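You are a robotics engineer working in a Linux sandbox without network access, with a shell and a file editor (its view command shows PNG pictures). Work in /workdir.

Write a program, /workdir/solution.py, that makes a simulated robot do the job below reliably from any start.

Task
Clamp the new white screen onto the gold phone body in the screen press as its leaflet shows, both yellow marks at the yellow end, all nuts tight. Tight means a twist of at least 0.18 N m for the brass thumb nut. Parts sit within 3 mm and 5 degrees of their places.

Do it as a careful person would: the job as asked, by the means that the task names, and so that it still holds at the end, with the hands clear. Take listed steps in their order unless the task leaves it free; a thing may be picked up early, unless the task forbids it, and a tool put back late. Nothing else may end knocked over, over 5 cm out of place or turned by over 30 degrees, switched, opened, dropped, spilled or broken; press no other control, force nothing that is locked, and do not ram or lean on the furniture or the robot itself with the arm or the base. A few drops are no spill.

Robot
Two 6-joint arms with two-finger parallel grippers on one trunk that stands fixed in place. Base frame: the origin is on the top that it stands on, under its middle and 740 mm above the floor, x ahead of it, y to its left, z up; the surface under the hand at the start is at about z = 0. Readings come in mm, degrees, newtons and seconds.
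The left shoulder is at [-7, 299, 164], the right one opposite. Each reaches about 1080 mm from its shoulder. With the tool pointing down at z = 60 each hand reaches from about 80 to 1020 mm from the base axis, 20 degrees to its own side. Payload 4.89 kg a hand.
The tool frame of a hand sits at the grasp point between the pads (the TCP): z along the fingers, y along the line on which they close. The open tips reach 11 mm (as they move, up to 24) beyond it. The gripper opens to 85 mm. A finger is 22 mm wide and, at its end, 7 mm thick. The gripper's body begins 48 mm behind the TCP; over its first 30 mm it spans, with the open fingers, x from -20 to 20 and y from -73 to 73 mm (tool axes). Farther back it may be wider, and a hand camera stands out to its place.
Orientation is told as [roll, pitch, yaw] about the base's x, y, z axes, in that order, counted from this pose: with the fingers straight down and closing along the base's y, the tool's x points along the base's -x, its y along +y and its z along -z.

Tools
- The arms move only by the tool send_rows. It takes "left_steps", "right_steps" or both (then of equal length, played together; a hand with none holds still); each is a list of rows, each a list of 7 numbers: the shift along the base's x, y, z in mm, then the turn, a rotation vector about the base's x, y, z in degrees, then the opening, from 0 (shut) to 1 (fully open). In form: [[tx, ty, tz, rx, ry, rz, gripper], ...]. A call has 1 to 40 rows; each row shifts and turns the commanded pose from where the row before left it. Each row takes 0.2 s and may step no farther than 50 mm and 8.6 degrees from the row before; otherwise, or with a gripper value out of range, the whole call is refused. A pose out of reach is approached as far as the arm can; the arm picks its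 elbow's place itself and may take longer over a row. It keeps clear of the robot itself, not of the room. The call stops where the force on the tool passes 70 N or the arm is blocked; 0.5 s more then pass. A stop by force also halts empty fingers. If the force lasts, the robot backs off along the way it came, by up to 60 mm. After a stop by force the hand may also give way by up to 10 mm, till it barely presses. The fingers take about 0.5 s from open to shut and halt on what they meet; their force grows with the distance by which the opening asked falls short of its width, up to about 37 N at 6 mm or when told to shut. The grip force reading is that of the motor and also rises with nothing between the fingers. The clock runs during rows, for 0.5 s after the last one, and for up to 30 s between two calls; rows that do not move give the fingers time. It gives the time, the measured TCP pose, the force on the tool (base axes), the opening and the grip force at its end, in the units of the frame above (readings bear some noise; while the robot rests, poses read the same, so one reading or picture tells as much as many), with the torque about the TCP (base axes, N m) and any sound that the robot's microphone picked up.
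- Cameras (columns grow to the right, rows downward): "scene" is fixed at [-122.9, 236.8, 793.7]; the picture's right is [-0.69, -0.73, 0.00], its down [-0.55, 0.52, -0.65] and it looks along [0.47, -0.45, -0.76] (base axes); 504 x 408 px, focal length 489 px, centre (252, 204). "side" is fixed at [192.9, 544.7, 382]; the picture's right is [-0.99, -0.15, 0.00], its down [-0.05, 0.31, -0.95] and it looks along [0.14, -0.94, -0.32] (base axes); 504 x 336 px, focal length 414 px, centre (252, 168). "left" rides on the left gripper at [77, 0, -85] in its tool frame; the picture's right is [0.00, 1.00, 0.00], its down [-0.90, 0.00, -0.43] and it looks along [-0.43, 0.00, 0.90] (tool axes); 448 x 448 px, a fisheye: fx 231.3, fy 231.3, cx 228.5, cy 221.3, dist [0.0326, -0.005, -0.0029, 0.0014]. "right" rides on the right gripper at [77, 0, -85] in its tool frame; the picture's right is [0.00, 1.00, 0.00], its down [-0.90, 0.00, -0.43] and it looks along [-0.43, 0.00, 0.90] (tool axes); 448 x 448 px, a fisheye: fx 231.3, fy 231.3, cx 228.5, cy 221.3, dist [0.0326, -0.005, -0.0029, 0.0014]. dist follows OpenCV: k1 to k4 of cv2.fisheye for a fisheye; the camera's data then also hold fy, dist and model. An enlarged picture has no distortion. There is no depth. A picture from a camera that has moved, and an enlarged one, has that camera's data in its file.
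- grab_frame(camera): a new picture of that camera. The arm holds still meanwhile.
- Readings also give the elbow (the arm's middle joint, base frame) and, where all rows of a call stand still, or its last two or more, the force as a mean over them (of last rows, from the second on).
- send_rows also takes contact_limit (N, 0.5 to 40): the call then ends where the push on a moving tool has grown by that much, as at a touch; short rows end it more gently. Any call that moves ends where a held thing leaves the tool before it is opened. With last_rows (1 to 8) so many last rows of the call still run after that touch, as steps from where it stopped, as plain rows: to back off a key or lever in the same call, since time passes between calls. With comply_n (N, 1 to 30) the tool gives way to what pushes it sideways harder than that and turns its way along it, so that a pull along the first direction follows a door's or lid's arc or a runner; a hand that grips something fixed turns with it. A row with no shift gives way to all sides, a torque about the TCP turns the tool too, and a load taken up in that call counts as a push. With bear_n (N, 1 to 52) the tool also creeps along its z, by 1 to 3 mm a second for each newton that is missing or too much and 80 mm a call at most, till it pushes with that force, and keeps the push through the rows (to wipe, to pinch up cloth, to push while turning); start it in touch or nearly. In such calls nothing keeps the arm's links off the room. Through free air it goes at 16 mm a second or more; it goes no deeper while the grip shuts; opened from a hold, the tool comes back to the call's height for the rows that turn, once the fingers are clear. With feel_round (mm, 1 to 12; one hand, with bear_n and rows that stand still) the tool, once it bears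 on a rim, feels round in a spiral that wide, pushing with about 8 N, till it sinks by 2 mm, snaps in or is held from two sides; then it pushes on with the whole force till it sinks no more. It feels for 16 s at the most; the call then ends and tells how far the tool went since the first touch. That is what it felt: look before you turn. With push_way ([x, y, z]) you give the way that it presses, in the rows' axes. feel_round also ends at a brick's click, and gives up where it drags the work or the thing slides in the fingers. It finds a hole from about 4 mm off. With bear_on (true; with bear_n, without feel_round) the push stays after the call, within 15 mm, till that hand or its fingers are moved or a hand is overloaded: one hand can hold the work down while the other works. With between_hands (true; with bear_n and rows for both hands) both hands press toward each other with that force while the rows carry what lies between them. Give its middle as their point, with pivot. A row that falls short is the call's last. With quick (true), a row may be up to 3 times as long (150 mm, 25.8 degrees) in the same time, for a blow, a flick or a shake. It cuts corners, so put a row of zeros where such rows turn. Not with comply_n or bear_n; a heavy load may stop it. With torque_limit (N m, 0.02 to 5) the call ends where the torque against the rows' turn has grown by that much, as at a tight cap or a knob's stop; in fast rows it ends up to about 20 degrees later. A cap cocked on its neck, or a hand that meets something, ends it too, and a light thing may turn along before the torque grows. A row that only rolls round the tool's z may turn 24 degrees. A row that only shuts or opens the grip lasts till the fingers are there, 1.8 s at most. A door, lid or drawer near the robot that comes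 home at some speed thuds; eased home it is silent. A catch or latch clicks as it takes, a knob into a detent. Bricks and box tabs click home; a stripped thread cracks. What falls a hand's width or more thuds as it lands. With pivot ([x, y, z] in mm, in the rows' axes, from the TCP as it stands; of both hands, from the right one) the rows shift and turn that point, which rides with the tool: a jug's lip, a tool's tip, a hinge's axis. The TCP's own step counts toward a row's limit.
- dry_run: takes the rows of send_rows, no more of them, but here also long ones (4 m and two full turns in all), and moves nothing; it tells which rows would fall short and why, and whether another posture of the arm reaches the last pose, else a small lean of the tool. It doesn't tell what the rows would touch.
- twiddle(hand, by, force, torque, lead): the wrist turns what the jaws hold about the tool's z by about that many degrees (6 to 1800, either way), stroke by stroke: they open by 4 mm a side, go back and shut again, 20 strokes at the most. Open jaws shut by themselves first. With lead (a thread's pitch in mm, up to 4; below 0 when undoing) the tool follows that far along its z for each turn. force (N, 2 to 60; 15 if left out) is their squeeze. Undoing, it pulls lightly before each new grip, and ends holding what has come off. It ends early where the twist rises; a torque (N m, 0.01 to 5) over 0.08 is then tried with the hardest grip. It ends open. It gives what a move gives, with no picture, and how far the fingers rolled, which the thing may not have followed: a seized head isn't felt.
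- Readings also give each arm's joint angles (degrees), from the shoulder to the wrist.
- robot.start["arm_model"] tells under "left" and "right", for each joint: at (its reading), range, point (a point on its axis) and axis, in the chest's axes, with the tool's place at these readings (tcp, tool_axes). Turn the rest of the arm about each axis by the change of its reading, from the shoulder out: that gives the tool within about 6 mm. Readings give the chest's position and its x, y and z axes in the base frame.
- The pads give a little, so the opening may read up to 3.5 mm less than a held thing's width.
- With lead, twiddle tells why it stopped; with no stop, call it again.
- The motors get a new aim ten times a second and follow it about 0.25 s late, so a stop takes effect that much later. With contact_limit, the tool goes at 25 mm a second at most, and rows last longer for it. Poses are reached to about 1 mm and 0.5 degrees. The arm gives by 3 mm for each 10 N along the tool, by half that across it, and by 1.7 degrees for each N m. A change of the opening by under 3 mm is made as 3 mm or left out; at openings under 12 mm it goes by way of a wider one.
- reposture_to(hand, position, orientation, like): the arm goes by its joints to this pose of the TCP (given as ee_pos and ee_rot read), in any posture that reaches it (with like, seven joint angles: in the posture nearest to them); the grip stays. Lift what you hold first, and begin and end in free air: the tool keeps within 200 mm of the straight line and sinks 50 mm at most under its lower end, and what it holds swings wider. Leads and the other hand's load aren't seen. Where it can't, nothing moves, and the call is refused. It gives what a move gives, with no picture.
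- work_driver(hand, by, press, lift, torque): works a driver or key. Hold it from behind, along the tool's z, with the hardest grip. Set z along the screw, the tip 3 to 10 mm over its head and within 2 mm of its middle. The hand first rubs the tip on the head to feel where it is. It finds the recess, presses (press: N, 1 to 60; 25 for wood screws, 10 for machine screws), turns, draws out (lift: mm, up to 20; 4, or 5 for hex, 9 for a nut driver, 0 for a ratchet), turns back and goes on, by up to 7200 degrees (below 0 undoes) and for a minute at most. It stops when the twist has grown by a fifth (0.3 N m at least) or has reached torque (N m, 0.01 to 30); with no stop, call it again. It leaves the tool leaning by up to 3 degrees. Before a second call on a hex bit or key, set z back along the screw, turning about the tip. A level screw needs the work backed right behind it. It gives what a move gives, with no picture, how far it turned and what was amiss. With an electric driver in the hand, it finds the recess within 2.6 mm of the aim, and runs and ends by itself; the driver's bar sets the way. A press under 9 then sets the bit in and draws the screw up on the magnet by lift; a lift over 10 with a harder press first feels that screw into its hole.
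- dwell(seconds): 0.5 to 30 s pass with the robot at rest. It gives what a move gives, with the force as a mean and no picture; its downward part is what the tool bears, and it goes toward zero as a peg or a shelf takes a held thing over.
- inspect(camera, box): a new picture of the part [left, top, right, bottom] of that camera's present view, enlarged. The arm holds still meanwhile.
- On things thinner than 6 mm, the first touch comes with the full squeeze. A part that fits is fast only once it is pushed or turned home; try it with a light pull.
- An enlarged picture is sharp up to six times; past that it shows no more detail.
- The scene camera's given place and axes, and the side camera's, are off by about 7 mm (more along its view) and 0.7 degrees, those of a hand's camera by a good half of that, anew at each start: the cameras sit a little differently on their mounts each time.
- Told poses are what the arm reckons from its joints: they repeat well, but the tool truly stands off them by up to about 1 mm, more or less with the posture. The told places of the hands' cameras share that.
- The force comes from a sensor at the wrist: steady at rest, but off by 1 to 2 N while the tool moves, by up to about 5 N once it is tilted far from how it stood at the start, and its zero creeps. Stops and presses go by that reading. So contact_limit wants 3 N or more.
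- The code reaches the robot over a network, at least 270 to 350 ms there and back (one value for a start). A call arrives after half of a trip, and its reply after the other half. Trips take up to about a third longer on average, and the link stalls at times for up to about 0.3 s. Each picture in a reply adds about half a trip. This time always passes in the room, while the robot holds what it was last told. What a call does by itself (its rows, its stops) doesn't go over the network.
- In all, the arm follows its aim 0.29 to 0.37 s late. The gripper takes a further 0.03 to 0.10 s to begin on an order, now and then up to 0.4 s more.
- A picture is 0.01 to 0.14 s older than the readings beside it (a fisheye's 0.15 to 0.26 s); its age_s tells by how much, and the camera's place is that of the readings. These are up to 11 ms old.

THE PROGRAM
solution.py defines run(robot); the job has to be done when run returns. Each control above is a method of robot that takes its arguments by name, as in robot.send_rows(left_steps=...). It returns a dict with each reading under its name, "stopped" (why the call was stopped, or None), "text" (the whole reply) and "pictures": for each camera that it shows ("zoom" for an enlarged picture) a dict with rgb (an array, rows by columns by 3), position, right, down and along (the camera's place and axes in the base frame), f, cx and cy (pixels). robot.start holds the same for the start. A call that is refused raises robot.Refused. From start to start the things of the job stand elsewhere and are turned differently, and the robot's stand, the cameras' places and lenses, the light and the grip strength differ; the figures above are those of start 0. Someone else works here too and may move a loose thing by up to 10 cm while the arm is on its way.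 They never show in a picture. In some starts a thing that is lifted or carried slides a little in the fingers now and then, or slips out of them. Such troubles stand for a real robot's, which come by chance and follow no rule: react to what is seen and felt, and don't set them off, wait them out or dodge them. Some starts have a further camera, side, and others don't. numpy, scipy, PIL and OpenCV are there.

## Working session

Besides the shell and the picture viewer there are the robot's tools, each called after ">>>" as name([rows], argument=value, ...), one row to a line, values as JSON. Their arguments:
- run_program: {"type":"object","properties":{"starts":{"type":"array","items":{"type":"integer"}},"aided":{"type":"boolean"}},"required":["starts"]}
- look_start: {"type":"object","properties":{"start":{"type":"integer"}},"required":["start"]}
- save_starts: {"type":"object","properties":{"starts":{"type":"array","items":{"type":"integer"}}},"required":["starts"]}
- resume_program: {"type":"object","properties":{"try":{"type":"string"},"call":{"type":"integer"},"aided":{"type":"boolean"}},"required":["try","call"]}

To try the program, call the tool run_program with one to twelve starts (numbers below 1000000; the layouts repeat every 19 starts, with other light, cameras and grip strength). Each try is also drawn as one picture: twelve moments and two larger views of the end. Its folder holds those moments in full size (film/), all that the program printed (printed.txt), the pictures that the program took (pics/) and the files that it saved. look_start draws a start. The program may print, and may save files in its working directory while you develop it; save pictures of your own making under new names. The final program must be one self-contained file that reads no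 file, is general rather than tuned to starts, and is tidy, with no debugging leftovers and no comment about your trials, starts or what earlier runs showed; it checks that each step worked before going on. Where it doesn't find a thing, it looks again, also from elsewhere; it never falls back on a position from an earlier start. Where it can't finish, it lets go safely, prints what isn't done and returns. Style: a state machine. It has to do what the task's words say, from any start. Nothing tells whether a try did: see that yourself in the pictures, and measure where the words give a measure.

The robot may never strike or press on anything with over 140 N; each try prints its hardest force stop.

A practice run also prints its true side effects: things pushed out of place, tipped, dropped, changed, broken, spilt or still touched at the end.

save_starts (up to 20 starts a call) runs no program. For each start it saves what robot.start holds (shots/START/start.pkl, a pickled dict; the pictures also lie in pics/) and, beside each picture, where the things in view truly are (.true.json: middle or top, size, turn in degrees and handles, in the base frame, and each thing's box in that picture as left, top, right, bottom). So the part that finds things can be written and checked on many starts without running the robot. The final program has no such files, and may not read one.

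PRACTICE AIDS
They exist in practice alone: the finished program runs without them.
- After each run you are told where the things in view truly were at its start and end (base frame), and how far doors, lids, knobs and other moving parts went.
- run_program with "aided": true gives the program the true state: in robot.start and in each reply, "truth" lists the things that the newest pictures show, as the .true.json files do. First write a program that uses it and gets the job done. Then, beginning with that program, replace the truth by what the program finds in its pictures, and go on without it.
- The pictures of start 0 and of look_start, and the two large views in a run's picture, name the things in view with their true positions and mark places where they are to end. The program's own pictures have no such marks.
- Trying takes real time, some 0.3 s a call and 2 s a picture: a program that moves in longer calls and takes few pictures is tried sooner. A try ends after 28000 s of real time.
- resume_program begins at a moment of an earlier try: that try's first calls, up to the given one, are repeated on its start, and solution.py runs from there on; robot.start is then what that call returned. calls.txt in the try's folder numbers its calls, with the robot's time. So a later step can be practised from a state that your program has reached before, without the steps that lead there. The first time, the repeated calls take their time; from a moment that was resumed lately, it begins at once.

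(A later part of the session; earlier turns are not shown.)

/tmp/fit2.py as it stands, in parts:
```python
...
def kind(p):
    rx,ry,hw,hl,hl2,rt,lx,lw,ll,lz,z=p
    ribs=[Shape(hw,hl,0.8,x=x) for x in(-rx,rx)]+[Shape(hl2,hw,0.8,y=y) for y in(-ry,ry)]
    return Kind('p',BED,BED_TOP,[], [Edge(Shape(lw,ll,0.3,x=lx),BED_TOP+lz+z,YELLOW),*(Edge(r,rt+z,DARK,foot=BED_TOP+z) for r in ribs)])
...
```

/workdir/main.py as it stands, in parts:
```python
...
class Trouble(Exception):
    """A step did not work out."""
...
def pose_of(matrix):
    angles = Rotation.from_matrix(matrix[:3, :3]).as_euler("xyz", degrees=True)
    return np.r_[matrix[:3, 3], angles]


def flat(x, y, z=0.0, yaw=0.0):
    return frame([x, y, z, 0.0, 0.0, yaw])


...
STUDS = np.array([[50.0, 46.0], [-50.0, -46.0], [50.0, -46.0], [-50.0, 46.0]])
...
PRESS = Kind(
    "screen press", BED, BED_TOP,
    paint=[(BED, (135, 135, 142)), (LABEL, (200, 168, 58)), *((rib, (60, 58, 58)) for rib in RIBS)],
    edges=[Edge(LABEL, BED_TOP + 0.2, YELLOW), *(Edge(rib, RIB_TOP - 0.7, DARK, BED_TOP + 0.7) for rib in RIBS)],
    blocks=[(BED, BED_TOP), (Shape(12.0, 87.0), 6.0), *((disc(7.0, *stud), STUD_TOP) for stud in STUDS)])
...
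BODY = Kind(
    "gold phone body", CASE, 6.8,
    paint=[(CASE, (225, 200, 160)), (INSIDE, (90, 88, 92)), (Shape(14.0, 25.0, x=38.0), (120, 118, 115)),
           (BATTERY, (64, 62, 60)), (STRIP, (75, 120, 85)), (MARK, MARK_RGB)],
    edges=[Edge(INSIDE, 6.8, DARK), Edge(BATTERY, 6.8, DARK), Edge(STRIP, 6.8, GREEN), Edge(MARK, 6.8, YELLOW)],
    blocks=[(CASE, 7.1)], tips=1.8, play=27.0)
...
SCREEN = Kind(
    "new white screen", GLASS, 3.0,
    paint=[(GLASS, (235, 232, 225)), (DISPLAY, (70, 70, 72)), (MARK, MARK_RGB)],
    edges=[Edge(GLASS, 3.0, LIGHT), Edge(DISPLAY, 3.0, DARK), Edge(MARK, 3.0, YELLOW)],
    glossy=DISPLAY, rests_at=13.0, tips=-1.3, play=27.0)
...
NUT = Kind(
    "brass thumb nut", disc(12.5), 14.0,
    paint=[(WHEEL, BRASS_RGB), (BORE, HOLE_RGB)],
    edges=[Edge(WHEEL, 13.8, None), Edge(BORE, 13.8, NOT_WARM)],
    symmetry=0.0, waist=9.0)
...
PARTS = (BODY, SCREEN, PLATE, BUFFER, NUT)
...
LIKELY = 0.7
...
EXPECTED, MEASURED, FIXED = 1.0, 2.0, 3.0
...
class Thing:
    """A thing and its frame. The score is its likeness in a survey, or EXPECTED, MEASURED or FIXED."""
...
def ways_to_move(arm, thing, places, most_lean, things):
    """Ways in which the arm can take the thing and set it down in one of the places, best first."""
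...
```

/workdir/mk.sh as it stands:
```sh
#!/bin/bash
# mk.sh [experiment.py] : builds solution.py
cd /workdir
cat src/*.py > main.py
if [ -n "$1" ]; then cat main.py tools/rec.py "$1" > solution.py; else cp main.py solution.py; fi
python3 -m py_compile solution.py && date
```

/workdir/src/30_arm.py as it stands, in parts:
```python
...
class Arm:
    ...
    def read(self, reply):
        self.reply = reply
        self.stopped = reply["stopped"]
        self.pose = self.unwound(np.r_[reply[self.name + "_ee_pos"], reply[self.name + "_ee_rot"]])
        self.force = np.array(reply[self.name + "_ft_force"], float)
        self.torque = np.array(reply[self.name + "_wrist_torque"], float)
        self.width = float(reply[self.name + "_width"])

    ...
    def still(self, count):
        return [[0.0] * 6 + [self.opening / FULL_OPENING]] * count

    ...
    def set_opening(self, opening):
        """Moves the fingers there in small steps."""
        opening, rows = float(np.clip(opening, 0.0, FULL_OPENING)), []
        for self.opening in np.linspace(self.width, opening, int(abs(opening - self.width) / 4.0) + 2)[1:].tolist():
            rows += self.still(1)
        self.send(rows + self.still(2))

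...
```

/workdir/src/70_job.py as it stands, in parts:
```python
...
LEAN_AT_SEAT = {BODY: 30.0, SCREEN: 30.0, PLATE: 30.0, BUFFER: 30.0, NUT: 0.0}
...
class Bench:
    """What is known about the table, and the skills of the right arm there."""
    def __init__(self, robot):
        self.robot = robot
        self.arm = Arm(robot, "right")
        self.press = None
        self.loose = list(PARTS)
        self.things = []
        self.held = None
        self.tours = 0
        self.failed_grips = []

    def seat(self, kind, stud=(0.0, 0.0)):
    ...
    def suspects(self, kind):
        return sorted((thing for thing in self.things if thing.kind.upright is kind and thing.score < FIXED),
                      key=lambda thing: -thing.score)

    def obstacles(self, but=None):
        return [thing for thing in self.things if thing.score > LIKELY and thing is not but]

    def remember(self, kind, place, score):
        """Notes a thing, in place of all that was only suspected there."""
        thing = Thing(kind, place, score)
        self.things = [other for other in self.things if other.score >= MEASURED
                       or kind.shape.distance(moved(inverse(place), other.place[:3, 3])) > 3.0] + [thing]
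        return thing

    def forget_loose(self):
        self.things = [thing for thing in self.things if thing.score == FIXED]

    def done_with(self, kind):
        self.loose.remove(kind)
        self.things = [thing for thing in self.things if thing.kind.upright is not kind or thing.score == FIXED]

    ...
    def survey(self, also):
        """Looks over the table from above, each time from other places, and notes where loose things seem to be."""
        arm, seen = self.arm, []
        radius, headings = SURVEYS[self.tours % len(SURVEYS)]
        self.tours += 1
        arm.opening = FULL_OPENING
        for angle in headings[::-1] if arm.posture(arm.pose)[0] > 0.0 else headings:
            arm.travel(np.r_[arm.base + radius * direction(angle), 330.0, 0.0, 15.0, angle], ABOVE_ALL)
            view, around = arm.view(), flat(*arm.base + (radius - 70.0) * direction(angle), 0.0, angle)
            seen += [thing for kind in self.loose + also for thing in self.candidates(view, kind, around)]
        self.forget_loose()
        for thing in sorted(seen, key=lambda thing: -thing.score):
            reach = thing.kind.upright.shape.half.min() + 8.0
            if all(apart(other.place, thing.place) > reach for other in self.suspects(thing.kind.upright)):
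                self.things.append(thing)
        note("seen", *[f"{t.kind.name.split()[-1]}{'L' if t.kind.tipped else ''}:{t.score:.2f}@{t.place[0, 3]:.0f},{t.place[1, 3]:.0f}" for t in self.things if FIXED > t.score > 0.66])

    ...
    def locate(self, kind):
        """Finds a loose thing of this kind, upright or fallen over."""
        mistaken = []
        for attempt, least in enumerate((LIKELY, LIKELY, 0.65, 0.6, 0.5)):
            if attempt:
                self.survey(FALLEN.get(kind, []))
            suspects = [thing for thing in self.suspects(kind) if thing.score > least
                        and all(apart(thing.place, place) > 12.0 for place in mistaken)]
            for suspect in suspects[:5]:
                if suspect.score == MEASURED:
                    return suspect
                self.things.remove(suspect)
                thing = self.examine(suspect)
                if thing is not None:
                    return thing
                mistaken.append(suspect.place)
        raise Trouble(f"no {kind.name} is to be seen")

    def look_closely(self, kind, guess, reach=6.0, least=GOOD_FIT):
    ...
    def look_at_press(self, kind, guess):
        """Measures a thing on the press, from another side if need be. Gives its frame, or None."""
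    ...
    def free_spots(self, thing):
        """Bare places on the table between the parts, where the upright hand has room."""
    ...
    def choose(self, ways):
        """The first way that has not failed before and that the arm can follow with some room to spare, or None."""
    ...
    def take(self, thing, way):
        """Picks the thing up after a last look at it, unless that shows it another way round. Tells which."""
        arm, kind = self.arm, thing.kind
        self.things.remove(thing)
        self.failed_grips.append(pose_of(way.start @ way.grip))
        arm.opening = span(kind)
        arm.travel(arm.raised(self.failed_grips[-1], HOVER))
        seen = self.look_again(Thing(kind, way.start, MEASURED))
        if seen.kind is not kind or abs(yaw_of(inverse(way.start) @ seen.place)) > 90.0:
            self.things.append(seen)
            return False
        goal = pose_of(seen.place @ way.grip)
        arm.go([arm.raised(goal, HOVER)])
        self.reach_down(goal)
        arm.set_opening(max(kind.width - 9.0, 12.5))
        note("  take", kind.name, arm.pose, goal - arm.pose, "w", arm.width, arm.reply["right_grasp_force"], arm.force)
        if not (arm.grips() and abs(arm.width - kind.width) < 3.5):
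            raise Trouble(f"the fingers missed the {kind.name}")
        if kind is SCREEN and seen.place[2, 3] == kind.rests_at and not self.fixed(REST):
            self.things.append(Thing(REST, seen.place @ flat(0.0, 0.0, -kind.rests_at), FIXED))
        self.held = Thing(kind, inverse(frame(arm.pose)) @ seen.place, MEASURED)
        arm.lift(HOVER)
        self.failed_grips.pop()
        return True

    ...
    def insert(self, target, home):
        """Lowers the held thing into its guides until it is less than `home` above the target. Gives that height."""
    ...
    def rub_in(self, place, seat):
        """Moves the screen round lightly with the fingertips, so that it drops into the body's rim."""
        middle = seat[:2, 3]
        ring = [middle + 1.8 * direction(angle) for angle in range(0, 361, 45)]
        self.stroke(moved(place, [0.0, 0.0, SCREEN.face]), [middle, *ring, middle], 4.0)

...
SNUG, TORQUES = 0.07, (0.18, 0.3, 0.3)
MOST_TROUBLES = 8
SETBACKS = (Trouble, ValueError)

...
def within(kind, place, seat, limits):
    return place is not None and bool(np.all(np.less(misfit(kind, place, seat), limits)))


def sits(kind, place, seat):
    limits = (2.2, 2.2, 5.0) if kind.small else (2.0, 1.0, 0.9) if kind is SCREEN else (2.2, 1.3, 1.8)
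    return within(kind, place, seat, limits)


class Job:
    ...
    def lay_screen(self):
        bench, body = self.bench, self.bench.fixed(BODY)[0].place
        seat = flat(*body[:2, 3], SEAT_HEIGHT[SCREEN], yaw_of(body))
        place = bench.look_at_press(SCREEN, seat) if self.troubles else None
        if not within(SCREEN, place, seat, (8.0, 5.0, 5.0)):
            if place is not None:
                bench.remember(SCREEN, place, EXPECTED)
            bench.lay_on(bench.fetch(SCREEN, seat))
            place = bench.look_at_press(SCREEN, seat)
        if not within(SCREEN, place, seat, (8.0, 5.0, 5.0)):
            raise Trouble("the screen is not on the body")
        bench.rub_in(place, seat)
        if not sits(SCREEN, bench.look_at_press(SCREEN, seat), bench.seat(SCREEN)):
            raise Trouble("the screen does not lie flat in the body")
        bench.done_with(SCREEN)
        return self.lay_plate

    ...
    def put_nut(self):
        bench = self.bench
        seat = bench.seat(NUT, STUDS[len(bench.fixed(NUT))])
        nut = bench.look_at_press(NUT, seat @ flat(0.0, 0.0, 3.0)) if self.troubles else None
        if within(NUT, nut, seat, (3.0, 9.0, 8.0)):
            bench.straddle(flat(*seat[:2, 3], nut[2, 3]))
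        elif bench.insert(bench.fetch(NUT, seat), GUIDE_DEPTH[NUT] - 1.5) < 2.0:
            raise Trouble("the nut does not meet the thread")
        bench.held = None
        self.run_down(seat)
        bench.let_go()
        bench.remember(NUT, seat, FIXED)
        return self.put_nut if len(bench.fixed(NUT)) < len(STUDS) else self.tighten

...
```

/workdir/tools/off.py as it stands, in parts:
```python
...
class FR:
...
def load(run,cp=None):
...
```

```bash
        return self.put_nut if len(bench.fixed(NUT)) < len(STUDS) else self.tighten

    def tighten(self):
        """Tightens crosswise in rounds, since each nut takes some load off the others."""
        bench = self.bench
        for torque, stud in itertools.product(TORQUES, STUDS):
            bench.straddle(bench.seat(NUT, stud))
            if not bench.turn_nut(360.0, torque):
                raise Trouble("a nut does not get tight")
            self.arm.lift(25.0)
        return self.review

    def review(self):
        seats = [self.bench.seat(NUT, stud) for stud in STUDS]
        if all(sits(NUT, self.bench.look_at_press(NUT, seat), seat) for seat in seats):
            print("The screen is clamped.")
        else:
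            print("The nuts are tight, but one of them does not seem to sit on its buffer.")
        return None

    def mount(self, kind, seat):
        """Sees to it that a thing of this kind sits in the seat."""
        bench = self.bench
        place = bench.look_at_press(kind, seat) if self.troubles else None
        if not sits(kind, place, seat):
            if place is not None:
                bench.remember(kind, place, EXPECTED)
            bench.insert(bench.fetch(kind, seat), 2.2 if kind is BODY else 3.0)
            bench.let_go()
            place = bench.look_at_press(kind, seat)
            if not sits(kind, place, seat):
                raise Trouble(f"the {kind.name} does not sit in its place")
        bench.remember(kind, place, FIXED)

    def run_down(self, seat):
        """Turns the nut between the fingers until it lies on its buffer."""
        arm, bench = self.arm, self.bench
        for turn in (360.0, 1800.0, 1800.0, 1800.0, 1800.0):
            snug = bench.turn_nut(turn, SNUG)
            height = arm.pose[2] - tip_depth(NUT.width) - NUT.tips - seat[2, 3]
            nut = bench.on_stud(NUT, bench.look_closely(NUT, seat @ flat(0.0, 0.0, height)), seat)
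            if nut is None:
                raise Trouble("the nut is not on its stud")
            if snug and sits(NUT, nut, seat):
                return
            if apart(frame(arm.pose), seat) > 1.5:
                bench.straddle(flat(*seat[:2, 3], nut[2, 3]))
        raise Trouble("the nut does not run down")

    def recover(self):
        """Sets down what the hand still holds, takes the hand up and doubts where the loose things are."""
        arm, bench = self.arm, self.bench
        try:
            arm.send(arm.still(4))
            if bench.held is not None and arm.grips():
                bench.put_back()
        except (*SETBACKS, self.robot.Refused) as trouble:
            print(f"recover: {trouble}")
        bench.held = None
        bench.forget_loose()
        arm.set_opening(arm.width + 10.0)
        self.rise(CARRY_HEIGHT)

    def rise(self, height):
        self.arm.follow([self.arm.raised(self.arm.aim, max(0.0, height - self.arm.aim[2]))], step=15.0)

    def leave(self):
        self.rise(250.0)


def run(robot):
    Job(robot).run()
E
python3 - <<'E'
p='/workdir/tools/rec.py'; s=open(p).read()
s=s.replace("KN={k.name:k for k in list(globals().values()) if isinstance(k,Kind)}","KN={n:k for n,k in list(globals().items()) if isinstance(k,Kind)}; NK={k:n for n,k in KN.items()}")
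s=s.replace("pack=lambda T:[(t.kind.name,","pack=lambda T:[(NK[t.kind],")
s=s.replace("if k not in('robot','arm','things','held')}","if k not in('robot','arm','things','held','loose')}; ob['loose']=[NK[k] for k in b.loose]")
s=s.replace("if k not in('robot','arm','bench') and","if k not in('robot','arm','bench','idle_arm') and")
s=s.replace("    b.things,b.held=un(th)","    b.loose=[KN[n] for n in b.loose]\n    b.things,b.held=un(th)")
s=s.replace("put_buffer start_nut run_nut_down","put_buffer put_nut")
open(p,'w').write(s)
E
cat > tools/fast.py <<'E'
def exp(robot):
    """full run without running the nuts down"""
    watch()
    def run_down(self,seat): self.bench.turn_nut(360.0,SNUG)
    Job.run_down=run_down
    def tighten(self): print('fast end')
    Job.tighten=tighten
    out=open('notes.txt','w'); real=sys.stdout; sys.stdout=out
    try: Job(robot).run()
    except Exception: traceback.print_exc(file=out)
    sys.stdout=real; out.close()
    print(*[l[:150] for l in open('notes.txt') if not l.startswith((' ','==','examine','seen','press','recog','rearr'))][-8:],sep='',end='')
E
sed -i "s/'seen','press'))/'seen','press','recog','rearr'))/" tools/full.py
./mk.sh tools/fast.py && python3 -m pyflakes main.py 2>&1 | head
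```

```text
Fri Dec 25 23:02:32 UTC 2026
python3.13: No module named pyflakes
```

```bash
cd /workdir && python3 - <<'E'
p='/workdir/src/70_job.py'; s=open(p).read()
def rep(a,b):
    global s
    assert s.count(a)==1,(s.count(a),a)
    s=s.replace(a,b)
rep('''    def forget_loose(self):
        self.things = [thing for thing in self.things if thing.score == FIXED]

''','')
rep("        self.forget_loose()\n        for thing in sorted","        self.things, self.in_doubt = [thing for thing in self.things if thing.score >= EXPECTED], False\n        for thing in sorted")
rep("        self.tours = 0\n","        self.tours = 0\n        self.in_doubt = False\n")
rep('''        for attempt, least in enumerate((LIKELY, LIKELY, 0.65, 0.6, 0.5)):
            if attempt:
''','''        for least in (LIKELY, LIKELY, 0.65, 0.6, 0.5):
            if self.in_doubt:
''')
rep("                mistaken.append(suspect.place)\n","                mistaken.append(suspect.place)\n            self.in_doubt = True\n")
rep("        bench.held = None\n        bench.forget_loose()\n","        bench.held, bench.in_doubt = None, True\n")
rep('''            self.things.append(seen)
            return False''','''            self.things.append(seen)
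            self.failed_grips.pop()
            return False''')
rep('''        if not within(SCREEN, place, seat, (8.0, 5.0, 5.0)):
            raise Trouble("the screen is not on the body")
        bench.rub_in(place, seat)
        if not sits(SCREEN, bench.look_at_press(SCREEN, seat), bench.seat(SCREEN)):
            raise Trouble("the screen does not lie flat in the body")
        bench.done_with(SCREEN)
        return self.lay_plate
''','''        for limits in ((2.0, 1.0, 0.9), (2.2, 1.4, 1.5)):
            if not within(SCREEN, place, seat, ON_BODY):
                raise Trouble("the screen is not on the body")
            bench.rub_in(place, seat)
            place = bench.look_at_press(SCREEN, seat)
            if within(SCREEN, place, seat, limits):
                bench.done_with(SCREEN)
                return self.lay_plate
        raise Trouble("the screen does not lie flat in the body")
''')
rep("if not within(SCREEN, place, seat, (8.0, 5.0, 5.0)):","if not within(SCREEN, place, seat, ON_BODY):")
rep("MOST_TROUBLES = 8\n","ON_BODY, ON_STUD = (8.0, 5.0, 5.0), (3.0, 9.0, 8.0)\nMOST_TROUBLES = 8\n")
rep("(NUT, nut, seat, (3.0, 9.0, 8.0))","(NUT, nut, seat, ON_STUD)")
rep('''    limits = (2.2, 2.2, 5.0) if kind.small else (2.0, 1.0, 0.9) if kind is SCREEN else (2.2, 1.3, 1.8)
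    return within(kind, place, seat, limits)''','''    return within(kind, place, seat, (2.2, 2.2, 5.0) if kind.small else (2.2, 1.3, 1.8))''')
open(p,'w').write(s)
p='/workdir/src/30_arm.py'; s=open(p).read()
rep('''        for self.opening in np.linspace(self.width, opening, int(abs(opening - self.width) / 4.0) + 2)[1:].tolist():
            rows += self.still(1)''','''        for stage in np.linspace(self.width, opening, int(abs(opening - self.width) / 4.0) + 2)[1:]:
            self.opening = float(stage)
            rows += self.still(1)''')
open(p,'w').write(s)
E
./mk.sh tools/fast.py
cat > tools/plan_all.py <<'E'
import sys; sys.path.insert(0,'/workdir/tools')
from off import *
import json,time
def truth(s):
    T={}
    for f in glob.glob(f'/workdir/shots/{s}/pics/*.true.json'):
        d=json.load(open(f)); d=d if isinstance(d,list) else d.get('things',d)
        for t in d:
            c=t.get('centre')
            if c: T[(t['name'],round(c[0]),round(c[1]))]=t
    return list(T.values())
PR={5:(306,10),9:(306,10),8:(306,-140),6:(356,-240),14:(306,86)}
for s in map(int,sys.argv[1:]):
    st=pickle.load(open(f'/workdir/shots/{s}/start.pkl','rb')); b=Bench(FR(st)); b.arm.can_follow=lambda p:True
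    b.press=flat(*PR.get(s,(356,-40))); b.remember(PRESS,b.press,FIXED)
    K={k.name:k for k in PARTS}
    for t in truth(s):
        if t['name'] in K: k=K[t['name']]; b.things.append(Thing(k,flat(*t['centre'][:2],k.rests_at,t['yaw']+(90 if k in(BODY,SCREEN) else 0)),0.9))
    out=[];t0=time.time()
    for k in PARTS:
        for i,th in enumerate(b.suspects(k)):
            seat=b.seat(k,STUDS[i] if k.small else (0,0))
            w=b.choose(ways_to_move(b.arm,th,[seat],LEAN_AT_SEAT[k],b.obstacles(th))); tag=''
            if w is None: w=b.choose(ways_to_move(b.arm,th,b.free_spots(th),65,b.obstacles(th))); tag='S'
            out.append(f"{k.name.split()[-1][:3]}{tag}:{pose_of(w.grip)[4]:.0f}/{w.cost:.0f}" if w else k.name+' NONE')
            b.things.remove(th); b.things.append(Thing(k,seat,FIXED)) if k is not SCREEN else 0
    print(s,*out,round(time.time()-t0,1))
E
python3 tools/plan_all.py $(seq 0 18)
```

```text
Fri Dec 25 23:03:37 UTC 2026
0 bod:0/6 scr:0/21 pla:0/1 buf:22/30 buf:8/15 buf:0/8 buf:15/20 nutS:8/8 nut:0/0 nut:0/0 nut:0/0 3.6
1 bod:0/4 scr:8/28 pla:0/1 buf:0/8 buf:0/8 buf:30/38 buf:0/10 nut:0/1 nutS:15/16 nut:0/0 nut:0/0 2.9
2 bod:0/7 scr:8/28 pla:0/1 buf:0/8 buf:22/29 buf:0/8 buf:0/9 nut:0/0 nutS:30/30 nut:0/0 nutS:15/15 4.3
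3 bod:0/6 scr:0/20 pla:0/1 buf:0/9 buf:15/20 buf:15/20 buf:0/8 nut:0/0 nut:0/0 nut:0/0 nut:0/0 2.7
4 bod:0/3 scr:8/28 pla:0/1 buf:0/8 buf:0/8 bufS:38/39 buf:0/8 nut:0/1 nutS:8/8 nut:0/0 nut:0/0 3.8
5 bod:0/7 scr:0/22 pla:0/1 buf:0/8 buf:22/32 buf:0/9 buf:8/15 nutS:8/8 nutS:22/22 nut:0/1 nutS:8/8 5.8
6 bod:-22/27 scr:30/51 pla:0/1 buf:15/20 buf:0/8 buf:0/8 buf:0/8 nutS:8/9 nut:0/0 nut:0/0 nut:0/0 2.9
7 bod:0/3 scr:0/21 pla:0/1 bufS:38/39 buf:15/20 buf:0/8 buf:0/8 nut:0/1 nutS:15/15 nut:0/0 nutS:15/16 3.8
8 bod:22/28 scr:22/42 pla:0/1 buf:0/8 buf:0/8 buf:8/21 buf:0/8 nutS:8/9 nutS:30/30 nutS:8/8 nut:0/1 5.1
9 bod:0/11 scr:0/21 pla:0/1 bufS:38/39 buf:15/20 bufS:38/39 buf:0/9 nut:0/0 nutS:8/8 nut:0/1 nut:0/0 3.9
10 bod:0/3 scr:8/28 pla:0/1 buf:22/40 buf:0/8 buf:0/9 buf:8/15 nut:0/0 nut:0/0 nut:0/0 nut:0/0 4.0
11 bod:0/3 scr:0/20 pla:0/1 buf:0/8 buf:8/15 buf:22/30 buf:0/8 nutS:15/15 nutS:8/8 nut:0/0 nut:0/0 4.0
12 bod:0/5 scr:15/36 pla:30/31 buf:0/8 buf:0/8 buf:0/8 buf:0/8 nut:0/1 nut:0/0 nut:0/0 nut:0/0 3.2
13 bod:0/4 scr:0/20 pla:0/1 buf:0/9 buf:30/38 buf:0/8 buf:0/8 nut:0/1 nut:0/0 nut:0/0 nut:0/0 3.1
14 bod:0/30 scr:0/21 pla:8/8 buf:0/8 buf:0/8 buf:0/8 buf:15/20 nut:0/0 nut:0/1 nut:0/0 nut:0/0 3.1
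15 bod:0/35 scr:0/20 pla:0/1 buf:15/20 buf:0/8 buf:30/38 buf:30/38 nut:0/0 nut:0/0 nut:0/0 nut:0/0 2.5
16 bod:0/4 scr:15/35 pla:0/1 buf:0/8 buf:0/8 buf:30/38 buf:30/57 nut:0/0 nut:0/0 nut:0/0 nut:0/0 2.9
17 bod:0/3 scr:0/21 pla:0/1 buf:0/8 buf:30/38 buf:0/8 buf:0/8 nutS:15/15 nutS:22/23 nut:0/0 nutS:8/8 4.5
18 bod:0/7 scr:8/28 pla:0/1 buf:0/9 buf:22/30 bufS:38/39 buf:0/8 nut:0/0 nut:0/0 nut:0/0 nutS:15/15 3.7
```

>>> run_program(starts=[3,4,5,6,7,8], aided=true)

```text
start 3: the program ran to its end; ended at 804 s after 378 calls; force stops 0; side effects: none; picture: runs/026_start3/film.png
truly, at the start (base frame, mm): gold phone body middle [151.0, -71.0, 4.0], turned 74.0 degrees; new white screen middle [296.0, -270.0, 15.0], turned -90.0 degrees; red pressure plate middle [439.0, -228.0, 17.0], turned 10.0 degrees; orange buffer middle [414.0, -355.0, 8.0], turned 160.0 degrees; orange buffer middle [88.0, -225.0, 8.0], turned 103.0 degrees; orange buffer middle [246.0, -464.0, 8.0], turned 113.0 degrees; orange buffer middle [217.0, -153.0, 8.0], turned 177.0 degrees; brass thumb nut middle [469.0, -335.0, 7.0], turned 66.0 degrees; brass thumb nut middle [345.0, -431.0, 7.0], turned 89.0 degrees; brass thumb nut middle [309.0, -361.0, 7.0], turned 98.0 degrees; brass thumb nut middle [452.0, -398.0, 7.0], turned 111.0 degrees; screen press leaflet middle [619.0, -195.0, 133.0], turned -90.0 degrees; rear housing middle [356.0, 220.0, 14.0], turned -90.0 degrees; folded orange t-shirt middle [270.0, -712.0, 29.0], turned -89.0 degrees; folded orange t-shirt middle [277.0, -709.0, 9.0], turned -91.0 degrees; screen rest middle [296.0, -270.0, 7.0], turned -90.0 degrees
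truly, at the end (base frame, mm): gold phone body middle [356.0, -40.0, 18.0], turned -90.0 degrees; new white screen middle [356.0, -40.0, 22.0], turned -90.0 degrees; red pressure plate middle [356.0, -39.0, 40.0], turned 90.0 degrees; orange buffer middle [307.0, -86.0, 40.0], turned -175.0 degrees; orange buffer middle [307.0, 6.0, 40.0], turned 90.0 degrees; orange buffer middle [407.0, -86.0, 40.0], turned 157.0 degrees; orange buffer middle [406.0, 6.0, 40.0], turned -179.0 degrees; brass thumb nut middle [306.0, -86.0, 60.0], turned 98.0 degrees; brass thumb nut middle [406.0, -86.0, 60.0], turned 143.0 degrees; brass thumb nut middle [306.0, 6.0, 61.0], turned 158.0 degrees; brass thumb nut middle [406.0, 6.0, 60.0], turned 144.0 degrees; rear housing middle [356.0, 220.0, 14.0], turned -90.0 degrees; screen rest middle [296.0, -270.0, 7.0], turned -90.0 degrees; bar phone leaflet middle [620.0, 365.0, 133.0], turned -90.0 degrees; number keypad middle [416.0, 505.0, 3.0], turned -90.0 degrees; steel inner frame middle [416.0, 345.0, 4.0], turned -90.0 degrees
fast end

start 4: the program ran to its end; ended at 1270 s after 611 calls; force stops 0; side effects: none; picture: runs/026_start4/film.png
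truly, at the start (base frame, mm): gold phone body middle [275.0, -165.0, 4.0], turned -101.0 degrees; new white screen middle [236.0, -282.0, 15.0], turned -78.0 degrees; red pressure plate middle [451.0, -220.0, 17.0], turned 0.0 degrees; orange buffer middle [562.0, -446.0, 8.0], turned 157.0 degrees; orange buffer middle [358.0, -239.0, 8.0], turned -28.0 degrees; orange buffer middle [165.0, -400.0, 8.0], turned 152.0 degrees; orange buffer middle [431.0, -445.0, 8.0], turned 159.0 degrees; brass thumb nut middle [367.0, -379.0, 7.0], turned 81.0 degrees; brass thumb nut middle [303.0, -364.0, 7.0], turned 122.0 degrees; brass thumb nut middle [436.0, -344.0, 7.0], turned 68.0 degrees; brass thumb nut middle [479.0, -478.0, 7.0], turned -76.0 degrees; screen press leaflet middle [619.0, -195.0, 133.0], turned -90.0 degrees; folded orange t-shirt middle [270.0, -712.0, 29.0], turned -89.0 degrees; folded orange t-shirt middle [277.0, -709.0, 9.0], turned -91.0 degrees; rear housing middle [356.0, 220.0, 14.0], turned -90.0 degrees; screen rest middle [236.0, -282.0, 7.0], turned -78.0 degrees
truly, at the end (base frame, mm): gold phone body middle [356.0, -40.0, 18.0], turned -90.0 degrees; new white screen middle [355.0, -40.0, 22.0], turned -90.0 degrees; red pressure plate middle [356.0, -40.0, 40.0], turned 90.0 degrees; orange buffer middle [407.0, -85.0, 40.0], turned -128.0 degrees; orange buffer middle [407.0, 6.0, 40.0], turned 9.0 degrees; orange buffer middle [307.0, 6.0, 40.0], turned 167.0 degrees; orange buffer middle [307.0, -86.0, 40.0], turned -124.0 degrees; brass thumb nut middle [406.0, 6.0, 60.0], turned 141.0 degrees; brass thumb nut middle [406.0, -86.0, 60.0], turned 177.0 degrees; brass thumb nut middle [306.0, -86.0, 60.0], turned 97.0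 degrees; brass thumb nut middle [306.0, 6.0, 60.0], turned -15.0 degrees; rear housing middle [356.0, 220.0, 14.0], turned -90.0 degrees; bar phone leaflet middle [620.0, 365.0, 133.0], turned -90.0 degrees; number keypad middle [416.0, 505.0, 3.0], turned -90.0 degrees; steel inner frame middle [416.0, 345.0, 4.0], turned -90.0 degrees; screen rest middle [236.0, -282.0, 7.0], turned -78.0 degrees
put buffer: the fingers met something on their way down
put buffer: the fingers met something on their way down
put buffer: the fingers met something on their way down
put buffer: the fingers met something on their way down
put buffer: the orange buffer does not sit in its place
put buffer: the fingers met something on their way down
put buffer: the right arm did not arrive (None)
fast end

start 5: the program ran to its end; ended at 1034 s after 491 calls; force stops 0; side effects: none; picture: runs/026_start5/film.png
truly, at the start (base frame, mm): gold phone body middle [157.0, -81.0, 4.0], turned -173.0 degrees; new white screen middle [214.0, -200.0, 15.0], turned -94.0 degrees; red pressure plate middle [390.0, -161.0, 17.0], turned 0.0 degrees; orange buffer middle [444.0, -417.0, 8.0], turned 100.0 degrees; orange buffer middle [252.0, -65.0, 8.0], turned 76.0 degrees; orange buffer middle [403.0, -286.0, 8.0], turned 172.0 degrees; orange buffer middle [238.0, -271.0, 8.0], turned -64.0 degrees; brass thumb nut middle [281.0, -338.0, 7.0], turned 118.0 degrees; brass thumb nut middle [224.0, -327.0, 7.0], turned -50.0 degrees; brass thumb nut middle [339.0, -287.0, 7.0], turned 38.0 degrees; brass thumb nut middle [298.0, -401.0, 7.0], turned 100.0 degrees; folded orange t-shirt middle [220.0, -662.0, 29.0], turned -89.0 degrees; folded orange t-shirt middle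 [227.0, -659.0, 9.0], turned -91.0 degrees; screen press leaflet middle [569.0, -145.0, 133.0], turned -90.0 degrees; screen rest middle [214.0, -200.0, 7.0], turned -94.0 degrees; rear housing middle [306.0, 270.0, 14.0], turned -90.0 degrees
truly, at the end (base frame, mm): gold phone body middle [306.0, 10.0, 18.0], turned -90.0 degrees; new white screen middle [306.0, 9.0, 22.0], turned -90.0 degrees; red pressure plate middle [306.0, 10.0, 40.0], turned 90.0 degrees; orange buffer middle [256.0, -37.0, 40.0], turned 160.0 degrees; orange buffer middle [256.0, 57.0, 40.0], turned 53.0 degrees; orange buffer middle [356.0, -35.0, 40.0], turned -179.0 degrees; orange buffer middle [357.0, 56.0, 40.0], turned -23.0 degrees; brass thumb nut middle [356.0, -36.0, 60.0], turned 153.0 degrees; brass thumb nut middle [256.0, 56.0, 60.0], turned -7.0 degrees; brass thumb nut middle [356.0, 56.0, 60.0], turned 67.0 degrees; brass thumb nut middle [256.0, -36.0, 60.0], turned -179.0 degrees; rear housing middle [306.0, 270.0, 14.0], turned -90.0 degrees; bar phone leaflet middle [570.0, 415.0, 133.0], turned -90.0 degrees; screen rest middle [214.0, -200.0, 7.0], turned -94.0 degrees; steel inner frame middle [366.0, 395.0, 4.0], turned -90.0 degrees; number keypad middle [366.0, 555.0, 3.0], turned -90.0 degrees
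lay plate: the right arm did not arrive (stopped in row 4 (right hand): the held thing left the tool; the commanded pose is now the measured one)
fast end

start 6: the program ran to its end; ended at 1277 s after 598 calls; force stops 0; side effects: none; picture: runs/026_start6/film.png
truly, at the start (base frame, mm): gold phone body middle [166.0, -231.0, 4.0], turned -143.0 degrees; new white screen middle [226.0, -428.0, 15.0], turned -59.0 degrees; red pressure plate middle [445.0, -410.0, 17.0], turned 3.0 degrees; orange buffer middle [76.0, -611.0, 8.0], turned 44.0 degrees; orange buffer middle [369.0, -528.0, 8.0], turned 139.0 degrees; orange buffer middle [436.0, -674.0, 8.0], turned 11.0 degrees; orange buffer middle [179.0, -680.0, 8.0], turned 156.0 degrees; brass thumb nut middle [251.0, -532.0, 7.0], turned 132.0 degrees; brass thumb nut middle [329.0, -607.0, 7.0], turned 43.0 degrees; brass thumb nut middle [324.0, -552.0, 7.0], turned 27.0 degrees; brass thumb nut middle [371.0, -689.0, 7.0], turned -74.0 degrees; rear housing middle [356.0, 20.0, 14.0], turned -90.0 degrees; folded orange t-shirt middle [270.0, -912.0, 29.0], turned -89.0 degrees; folded orange t-shirt middle [277.0, -909.0, 9.0], turned -91.0 degrees; steel inner frame middle [416.0, 145.0, 4.0], turned -90.0 degrees; new display middle [281.0, 160.0, 3.0], turned -90.0 degrees
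truly, at the end (base frame, mm): gold phone body middle [356.0, -240.0, 18.0], turned -90.0 degrees; new white screen middle [356.0, -240.0, 22.0], turned -90.0 degrees; red pressure plate middle [357.0, -240.0, 40.0], turned 90.0 degrees; orange buffer middle [306.0, -194.0, 40.0], turned 160.0 degrees; orange buffer middle [407.0, -193.0, 40.0], turned -149.0 degrees; orange buffer middle [306.0, -285.0, 40.0], turned 72.0 degrees; orange buffer middle [407.0, -286.0, 40.0], turned -111.0 degrees; brass thumb nut middle [406.0, -194.0, 60.0], turned -169.0 degrees; brass thumb nut middle [406.0, -286.0, 60.0], turned 112.0 degrees; brass thumb nut middle [306.0, -286.0, 60.0], turned 86.0 degrees; brass thumb nut middle [306.0, -194.0, 60.0], turned -7.0 degrees; rear housing middle [356.0, 20.0, 14.0], turned -90.0 degrees; screen rest middle [226.0, -428.0, 7.0], turned -59.0 degrees; number keypad middle [416.0, 305.0, 3.0], turned -90.0 degrees; call key strip middle [346.0, 305.0, 3.0], turned -90.0 degrees; screen press leaflet middle [619.0, -405.0, 133.0], turned -89.0 degrees
put buffer: the orange buffer is no longer where it was
put buffer: the orange buffer does not sit in its place
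put buffer: the orange buffer does not go into its place
put nut: the right arm did not arrive (stopped in row 5 (right hand): the held thing left the tool; the commanded pose is now the measured one)
put nut: the right arm did not arrive (stopped in row 14 (right hand): the held thing left the tool; the commanded pose is now the measured one)
fast end

start 7: the program ran to its end; ended at 683 s after 304 calls; force stops 0; side effects: none; picture: runs/026_start7/film.png
truly, at the start (base frame, mm): gold phone body middle [144.0, -122.0, 4.0], turned -69.0 degrees; new white screen middle [287.0, -222.0, 15.0], turned -94.0 degrees; red pressure plate middle [433.0, -224.0, 17.0], turned 2.0 degrees; orange buffer middle [171.0, -421.0, 8.0], turned 121.0 degrees; orange buffer middle [153.0, -235.0, 8.0], turned -68.0 degrees; orange buffer middle [307.0, -282.0, 8.0], turned -55.0 degrees; orange buffer middle [307.0, -483.0, 8.0], turned -101.0 degrees; brass thumb nut middle [470.0, -343.0, 7.0], turned 88.0 degrees; brass thumb nut middle [235.0, -319.0, 7.0], turned -109.0 degrees; brass thumb nut middle [368.0, -359.0, 7.0], turned 73.0 degrees; brass thumb nut middle [248.0, -376.0, 7.0], turned -147.0 degrees; screen press leaflet middle [619.0, -195.0, 133.0], turned -90.0 degrees; folded orange t-shirt middle [270.0, -712.0, 29.0], turned -89.0 degrees; folded orange t-shirt middle [277.0, -709.0, 9.0], turned -91.0 degrees; screen rest middle [287.0, -222.0, 7.0], turned -94.0 degrees; rear housing middle [356.0, 220.0, 14.0], turned -90.0 degrees
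truly, at the end (base frame, mm): gold phone body middle [356.0, -40.0, 18.0], turned -90.0 degrees; new white screen middle [284.0, -217.0, 2.0], turned -87.0 degrees; red pressure plate middle [434.0, -224.0, 17.0], turned 2.0 degrees; orange buffer middle [171.0, -421.0, 8.0], turned 121.0 degrees; orange buffer middle [153.0, -235.0, 8.0], turned -68.0 degrees; orange buffer middle [307.0, -293.0, 8.0], turned -62.0 degrees; orange buffer middle [307.0, -483.0, 8.0], turned -101.0 degrees; brass thumb nut middle [470.0, -343.0, 7.0], turned 88.0 degrees; brass thumb nut middle [235.0, -319.0, 7.0], turned -109.0 degrees; brass thumb nut middle [368.0, -359.0, 7.0], turned 73.0 degrees; brass thumb nut middle [248.0, -376.0, 7.0], turned -147.0 degrees; screen rest middle [283.0, -266.0, 7.0], turned -88.0 degrees; screen press leaflet middle [619.0, -195.0, 133.0], turned -90.0 degrees; bar phone leaflet middle [620.0, 365.0, 133.0], turned -90.0 degrees; steel inner frame middle [416.0, 345.0, 4.0], turned -90.0 degrees; number keypad middle [416.0, 505.0, 3.0], turned -90.0 degrees
lay screen: the fingers met something on their way down
lay screen: the fingers met something on their way down
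lay screen: the fingers met something on their way down
lay screen: the fingers missed the new white screen
lay screen: the fingers met something on their way down
lay screen: the fingers met something on their way down
lay screen: the fingers met something on their way down
Not done: lay screen, and the steps after it.

start 8: the program ran to its end; ended at 986 s after 462 calls; force stops 0; side effects: none; picture: runs/026_start8/film.png
truly, at the start (base frame, mm): gold phone body middle [203.0, -275.0, 4.0], turned 79.0 degrees; new white screen middle [229.0, -363.0, 15.0], turned -92.0 degrees; red pressure plate middle [394.0, -309.0, 17.0], turned 2.0 degrees; orange buffer middle [340.0, -539.0, 8.0], turned -155.0 degrees; orange buffer middle [360.0, -414.0, 8.0], turned -177.0 degrees; orange buffer middle [206.0, -124.0, 8.0], turned 164.0 degrees; orange buffer middle [304.0, -265.0, 8.0], turned -16.0 degrees; brass thumb nut middle [280.0, -452.0, 7.0], turned 131.0 degrees; brass thumb nut middle [216.0, -427.0, 7.0], turned 131.0 degrees; brass thumb nut middle [279.0, -535.0, 7.0], turned -120.0 degrees; brass thumb nut middle [391.0, -501.0, 7.0], turned 16.0 degrees; folded orange t-shirt middle [220.0, -812.0, 29.0], turned -89.0 degrees; folded orange t-shirt middle [227.0, -809.0, 9.0], turned -91.0 degrees; bar phone leaflet middle [570.0, 265.0, 133.0], turned -90.0 degrees; screen press leaflet middle [569.0, -295.0, 133.0], turned -90.0 degrees; rear housing middle [306.0, 120.0, 14.0], turned -90.0 degrees
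truly, at the end (base frame, mm): gold phone body middle [306.0, -140.0, 18.0], turned -90.0 degrees; new white screen middle [306.0, -140.0, 22.0], turned -90.0 degrees; red pressure plate middle [307.0, -140.0, 40.0], turned 90.0 degrees; orange buffer middle [357.0, -185.0, 40.0], turned -97.0 degrees; orange buffer middle [357.0, -93.0, 40.0], turned -127.0 degrees; orange buffer middle [257.0, -94.0, 40.0], turned -157.0 degrees; orange buffer middle [257.0, -186.0, 40.0], turned 8.0 degrees; brass thumb nut middle [256.0, -186.0, 60.0], turned -173.0 degrees; brass thumb nut middle [256.0, -94.0, 60.0], turned -157.0 degrees; brass thumb nut middle [356.0, -94.0, 60.0], turned -37.0 degrees; brass thumb nut middle [356.0, -186.0, 60.0], turned 84.0 degrees; rear housing middle [306.0, 120.0, 14.0], turned -90.0 degrees; screen rest middle [229.0, -363.0, 7.0], turned -92.0 degrees; bar phone leaflet middle [570.0, 265.0, 133.0], turned -90.0 degrees; number keypad middle [366.0, 405.0, 3.0], turned -90.0 degrees; call key strip middle [296.0, 405.0, 3.0], turned -90.0 degrees
lay plate: the red pressure plate is no longer where it was
put buffer: the orange buffer does not sit in its place
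fast end
```

```bash
cd /workdir; sed -n '/== lay_screen/,$p' runs/026_start7/notes.txt | cut -c1-210 | grep -v '^seen' | head -70
```

```text
== lay_screen call 58 t 115.6
recognise new white screen False [0.92, 0.89] [286.37, -221.84, 18.4, 0.0, 0.0, -3.0]
  measured [286.24, -222.05, 14.0, -1.94, -0.44, -4.04] 0.96 1.0
  look new white screen False [0.43, -0.1, -0.29, -0.06, -0.09, 0.02] 1.0
  take new white screen [286.0, -222.2, 31.7, 0.3, -0.2, -3.8] [0.64, 0.12, -0.04, -0.3, 0.2, -0.22] w 55.1 26.6 [-0.2, 0.3, 0.2]
lay screen: the right arm did not arrive (stopped in row 8 (right hand): the held thing left the tool; the commanded pose is now the measured one)
== lay_screen call 82 t 155.2
  look new white screen False [-0.59, -1.85, 5.02, 7.28, -0.14, -0.09] 0.55
  look new white screen False [-1.13, 1.1, 8.37, -8.42, 2.03, -0.13] 0.6
  look new white screen False [-0.71, -1.61, 2.7, 10.13, -0.05, -0.08] 0.56
recognise new white screen False [0.79, 0.82] [314.54, -137.92, 7.48, 0.0, 0.0, 2.0]
  measured [315.54, -137.39, 4.09, 2.95, -3.61, 2.46] 1.0 1.0
rearrange new white screen False False None
recognise new white screen False [0.91, 0.9] [301.15, -175.95, 5.47, 0.0, 0.0, 2.46]
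  measured [301.24, -175.44, 0.39, -1.63, 0.27, 2.25] 1.0 1.0
rearrange new white screen False False None
recognise new white screen False [0.92, 0.89] [283.9, -215.31, -0.0, 0.0, 0.0, 2.25]
  measured [284.27, -215.23, -0.08, -0.95, 0.5, 2.16] 1.0 1.0
  look new white screen False [0.14, -0.28, -0.17, -0.13, -0.22, 0.05] 1.0
lay screen: the fingers met something on their way down
== lay_screen call 129 t 275.6
  look new white screen False [-0.59, -1.84, 4.85, 7.19, -0.09, -0.03] 0.55
  look new white screen False [-0.96, 1.17, 8.62, -8.36, 2.07, -0.06] 0.6
  look new white screen False [-0.67, -1.53, 2.73, 10.05, -0.01, -0.04] 0.55
recognise new white screen False [0.82, 0.79] [283.2, -217.0, 6.79, 0.0, 0.0, 3.0]
  measured [284.18, -215.52, 0.18, -2.73, -0.49, 2.12] 1.0 1.0
  look new white screen False [0.2, 0.13, -0.26, -0.09, -0.14, 0.08] 1.0
lay screen: the fingers met something on their way down
== lay_screen call 156 t 336.3
  look new white screen False [-0.57, -1.87, 5.02, 7.41, -0.15, -0.1] 0.55
  look new white screen False [-1.0, 1.4, 8.45, -8.89, 2.03, -0.08] 0.6
  look new white screen False [-0.76, -1.63, 2.78, 10.06, -0.01, -0.04] 0.56
recognise new white screen False [0.82, 0.79] [282.49, -216.05, 1.52, 0.0, 0.0, 3.0]
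  measured [284.14, -215.32, -0.18, -1.28, 0.29, 2.15] 1.0 1.0
  look new white screen False [0.31, -0.13, -0.28, -0.06, -0.14, 0.05] 1.0
lay screen: the fingers met something on their way down
== lay_screen call 183 t 398.9
  look new white screen False [-0.86, -1.57, 4.66, 7.21, -0.13, -0.11] 0.55
  look new white screen False [-0.9, 1.14, 7.97, -6.9, 2.38, -0.05] 0.58
  look new white screen False [-0.39, -1.57, 2.85, 10.08, -0.02, -0.02] 0.56
recognise new white screen False [0.81, 0.78] [282.24, -216.03, 1.54, 0.0, 0.0, 1.0]
  measured [283.94, -215.48, -0.62, -1.0, 0.18, 2.2] 1.0 1.0
  look new white screen False [-0.33, 0.08, -0.28, -0.03, 0.23, -0.06] 1.0
  take new white screen [284.3, -215.5, 24.3, 0.2, 0.1, 182.2] [-0.67, 0.14, -5.64, -0.2, -0.1, -360.05] w 47.9 2.6 [-4.2, -2.8, 15.3]
lay screen: the fingers missed the new white screen
== lay_screen call 219 t 480.4
  look new white screen False [-0.8, -1.71, 4.84, 7.12, -0.13, -0.07] 0.55
  look new white screen False [-0.93, 1.1, 8.57, -9.06, 1.8, -0.1] 0.6
  look new white screen False [-0.77, -1.66, 2.85, 10.13, 0.05, -0.02] 0.56
recognise new white screen False [0.81, 0.78] [282.67, -216.78, 1.57, 0.0, 0.0, 3.0]
  measured [283.93, -217.09, -0.43, -1.02, 0.6, 3.12] 1.0 1.0
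  look new white screen False [0.19, -0.11, -0.31, -0.06, -0.17, 0.06] 1.0
lay screen: the fingers met something on their way down
== lay_screen call 246 t 543.7
  look new white screen False [-0.73, -1.86, 4.81, 7.12, -0.09, -0.1] 0.55
  look new white screen False [-1.18, 1.13, 8.15, -7.0, 2.44, -0.09] 0.59
  look new white screen False [-0.9, -1.56, 2.78, 10.35, 0.06, -0.07] 0.56
recognise new white screen False [0.81, 0.78] [282.31, -217.22, 1.64, 0.0, 0.0, 4.0]
  measured [283.81, -217.0, -0.69, -0.61, 0.03, 3.11] 1.0 1.0
  look new white screen False [0.19, -0.21, -0.26, 0.02, -0.14, 0.02] 1.0
lay screen: the fingers met something on their way down
== lay_screen call 273 t 608.5
  look new white screen False [-0.77, -1.73, 4.79, 7.17, -0.07, -0.07] 0.56
  look new white screen False [-1.01, 1.12, 8.4, -8.47, 1.93, -0.1] 0.6
  look new white screen False [-0.42, -2.15, 5.04, 1.15, -4.47, -0.54] 0.43
recognise new white screen False [0.8, 0.77] [282.41, -215.87, 1.42, 0.0, 0.0, 2.0]
  measured [283.65, -217.07, 0.77, -1.87, 0.21, 3.07] 1.0 1.0
  look new white screen False [-0.15, -0.12, -0.43, -0.0, 0.21, 0.03] 1.0
lay screen: the fingers met something on their way down
Not done: lay screen, and the steps after it.
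```

```bash
cd /workdir && sed -n '/== put_buffer/,/== put_nut/p' runs/026_start4/notes.txt | cut -c1-190 | grep -v '^seen\|^recog\|  measured' | head -80
```

```text
== put_buffer call 123 t 240.1
  look orange buffer False [-0.29, 0.64, 0.22, -0.17, 0.1, 0.0] 1.0
  take orange buffer [358.7, -237.7, 25.8, -0.4, 0.1, 10.1] [-0.49, -0.66, 0.9, 0.4, -0.1, -0.1] w 15.9 19.8 [0.1, -0.6, 0.4]
  look orange buffer False [0.2, 0.71, 0.72, -0.04, 0.82, -0.0] 1.0
  lowered [0.08, -0.24, 5.51, -0.24, -0.02, -0.22] [0.1, -0.2, 1.0]
  felt [-1.22, -0.94, -0.29, 0.36, -0.42, -0.12] [-2.8, -0.7, 0.5] stopped in row 2 (right hand): it sank and bears again, or is held from two sides; the commanded pose is now the measured o
  look orange buffer False [0.57, 0.1, 0.28, -0.26, -0.28, 0.0] 0.92
== put_buffer call 164 t 313.4
  look orange buffer False [0.34, 0.64, -0.04, -0.15, 0.07, 0.0] 1.0
  take orange buffer [431.9, -444.8, 26.5, -0.1, -0.2, -29.6] [-0.41, 0.17, 0.2, 0.1, 0.2, -0.4] w 15.6 19.5 [0.2, 0.0, 0.1]
  look orange buffer False [-0.5, 0.48, 0.43, 0.13, 0.54, 0.0] 1.0
  lowered [0.0, 0.02, 0.32, 0.09, -0.44, -0.22] [0.2, -0.4, 0.9]
  look orange buffer False [0.03, -0.25, 0.06, -0.27, -0.03, -0.0] 0.92
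== put_buffer call 196 t 372.3
  look orange buffer False [0.14, 0.75, 0.1, -0.11, 0.01, 0.0] 1.0
put buffer: the fingers met something on their way down
== put_buffer call 209 t 393.8
  look orange buffer False [2.42, 7.69, -4.98, 19.48, 2.14, 0.0] 0.37
  look orange buffer False [3.13, -6.74, -6.16, -16.68, 1.9, 0.0] 0.36
  look orange buffer False [-5.31, 8.87, -5.01, 17.52, 17.24, 0.0] 0.26
  look orange buffer False [-0.13, 0.96, -0.05, -0.17, 0.1, 0.0] 1.0
put buffer: the fingers met something on their way down
== put_buffer call 237 t 454.2
  look orange buffer False [1.16, 6.44, -4.7, 15.54, 5.9, 0.0] 0.36
  look orange buffer False [7.74, 0.76, -4.74, 10.7, -16.41, -0.0] 0.42
  look orange buffer False [1.3, 10.75, -6.58, 23.67, -8.61, 0.0] 0.27
  look orange buffer False [-0.68, -0.96, -0.18, 0.28, 0.07, 0.0] 1.0
put buffer: the fingers met something on their way down
== put_buffer call 263 t 510.2
  look orange buffer False [2.36, 7.37, -5.42, 18.11, 2.37, 0.0] 0.38
  look orange buffer False [6.27, -5.2, -11.68, -7.28, -2.92, 0.0] 0.36
  look orange buffer False [-5.05, 6.68, -4.92, 11.79, 16.24, -0.0] 0.29
  look orange buffer False [0.76, 1.05, 0.36, 0.04, 0.11, -0.0] 1.0
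put buffer: the fingers met something on their way down
== put_buffer call 289 t 566.4
  look orange buffer False [1.74, 7.24, -4.62, 17.17, 3.94, -0.0] 0.38
  look orange buffer False [4.92, -7.69, -6.4, -19.16, -3.51, 0.0] 0.38
  look orange buffer False [2.15, 6.11, -7.77, 5.52, -11.77, 0.0] 0.3
  look orange buffer False [-0.32, -1.05, 0.01, 0.05, 0.03, -0.0] 1.0
  take orange buffer [563.0, -445.5, 26.7, -0.1, 0.2, -45.1] [0.0, 0.41, 0.0, 0.1, -0.2, 0.1] w 14.7 19.9 [0.2, -1.1, 0.0]
  look orange buffer False [0.47, -0.28, 0.46, -0.41, -0.48, -0.0] 0.91
  lowered [-0.17, 0.59, 0.45, -0.09, 0.02, 0.28] [-0.2, -1.5, 0.2]
  look orange buffer False [0.54, 0.75, -0.08, 0.09, -0.28, -0.0] 0.92
put buffer: the orange buffer does not sit in its place
== put_buffer call 345 t 676.2
  look orange buffer False [0.27, 0.53, -0.12, 0.06, -0.14, -0.0] 0.92
== put_buffer call 346 t 677.6
rearrange orange buffer False False 39.12
  look orange buffer False [0.96, -0.89, -0.36, -0.43, -0.28, -0.0] 0.98
put buffer: the fingers met something on their way down
== put_buffer call 369 t 719.6
  look orange buffer False [2.71, -3.5, -5.45, -23.4, -6.32, 0.0] 0.27
  look orange buffer False [10.69, 2.24, -4.32, 10.14, -25.46, 0.0] 0.29
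  look orange buffer False [3.2, -15.84, 25.43, -35.33, -5.12, 0.0] 0.3
rearrange orange buffer False False 39.27
  look orange buffer False [1.3, -0.57, -0.23, -0.29, 0.07, -0.0] 1.0
  take orange buffer [172.3, -396.8, 28.6, 0.2, 38.0, 20.2] [-0.09, -0.24, -0.26, -0.2, 0.0, -0.2] w 15.9 19.9 [0.6, -1.8, -0.1]
put buffer: the right arm did not arrive (None)
  staged [-0.42, 0.64, -0.3, -0.3, 0.2, -0.1]
== put_buffer call 407 t 799.5
  look orange buffer False [2.97, -2.17, -9.4, -21.08, -3.73, 0.0] 0.26
  look orange buffer False [-1.01, 0.05, -17.38, 4.85, 23.75, -0.0] 0.29
  look orange buffer False [2.07, -1.29, -11.29, -18.14, -14.96, 0.0] 0.31
  look orange buffer False [0.15, 1.06, 0.25, -0.26, 0.1, 0.0] 1.0
  take orange buffer [292.3, -178.0, 26.3, 0.0, -0.1, 25.2] [0.06, -0.16, 0.4, 0.0, 0.1, -0.2] w 15.6 19.0 [0.2, -0.7, 0.1]
  look orange buffer False [-0.19, 0.71, 0.52, 0.18, 0.54, -0.0] 1.0
  lowered [0.25, -0.15, 0.52, 0.08, -0.05, -0.02] [-0.3, -0.6, 0.2]
  look orange buffer False [0.4, -0.05, 0.11, -0.1, -0.11, -0.0] 0.9
== put_nut call 451 t 891.1
```

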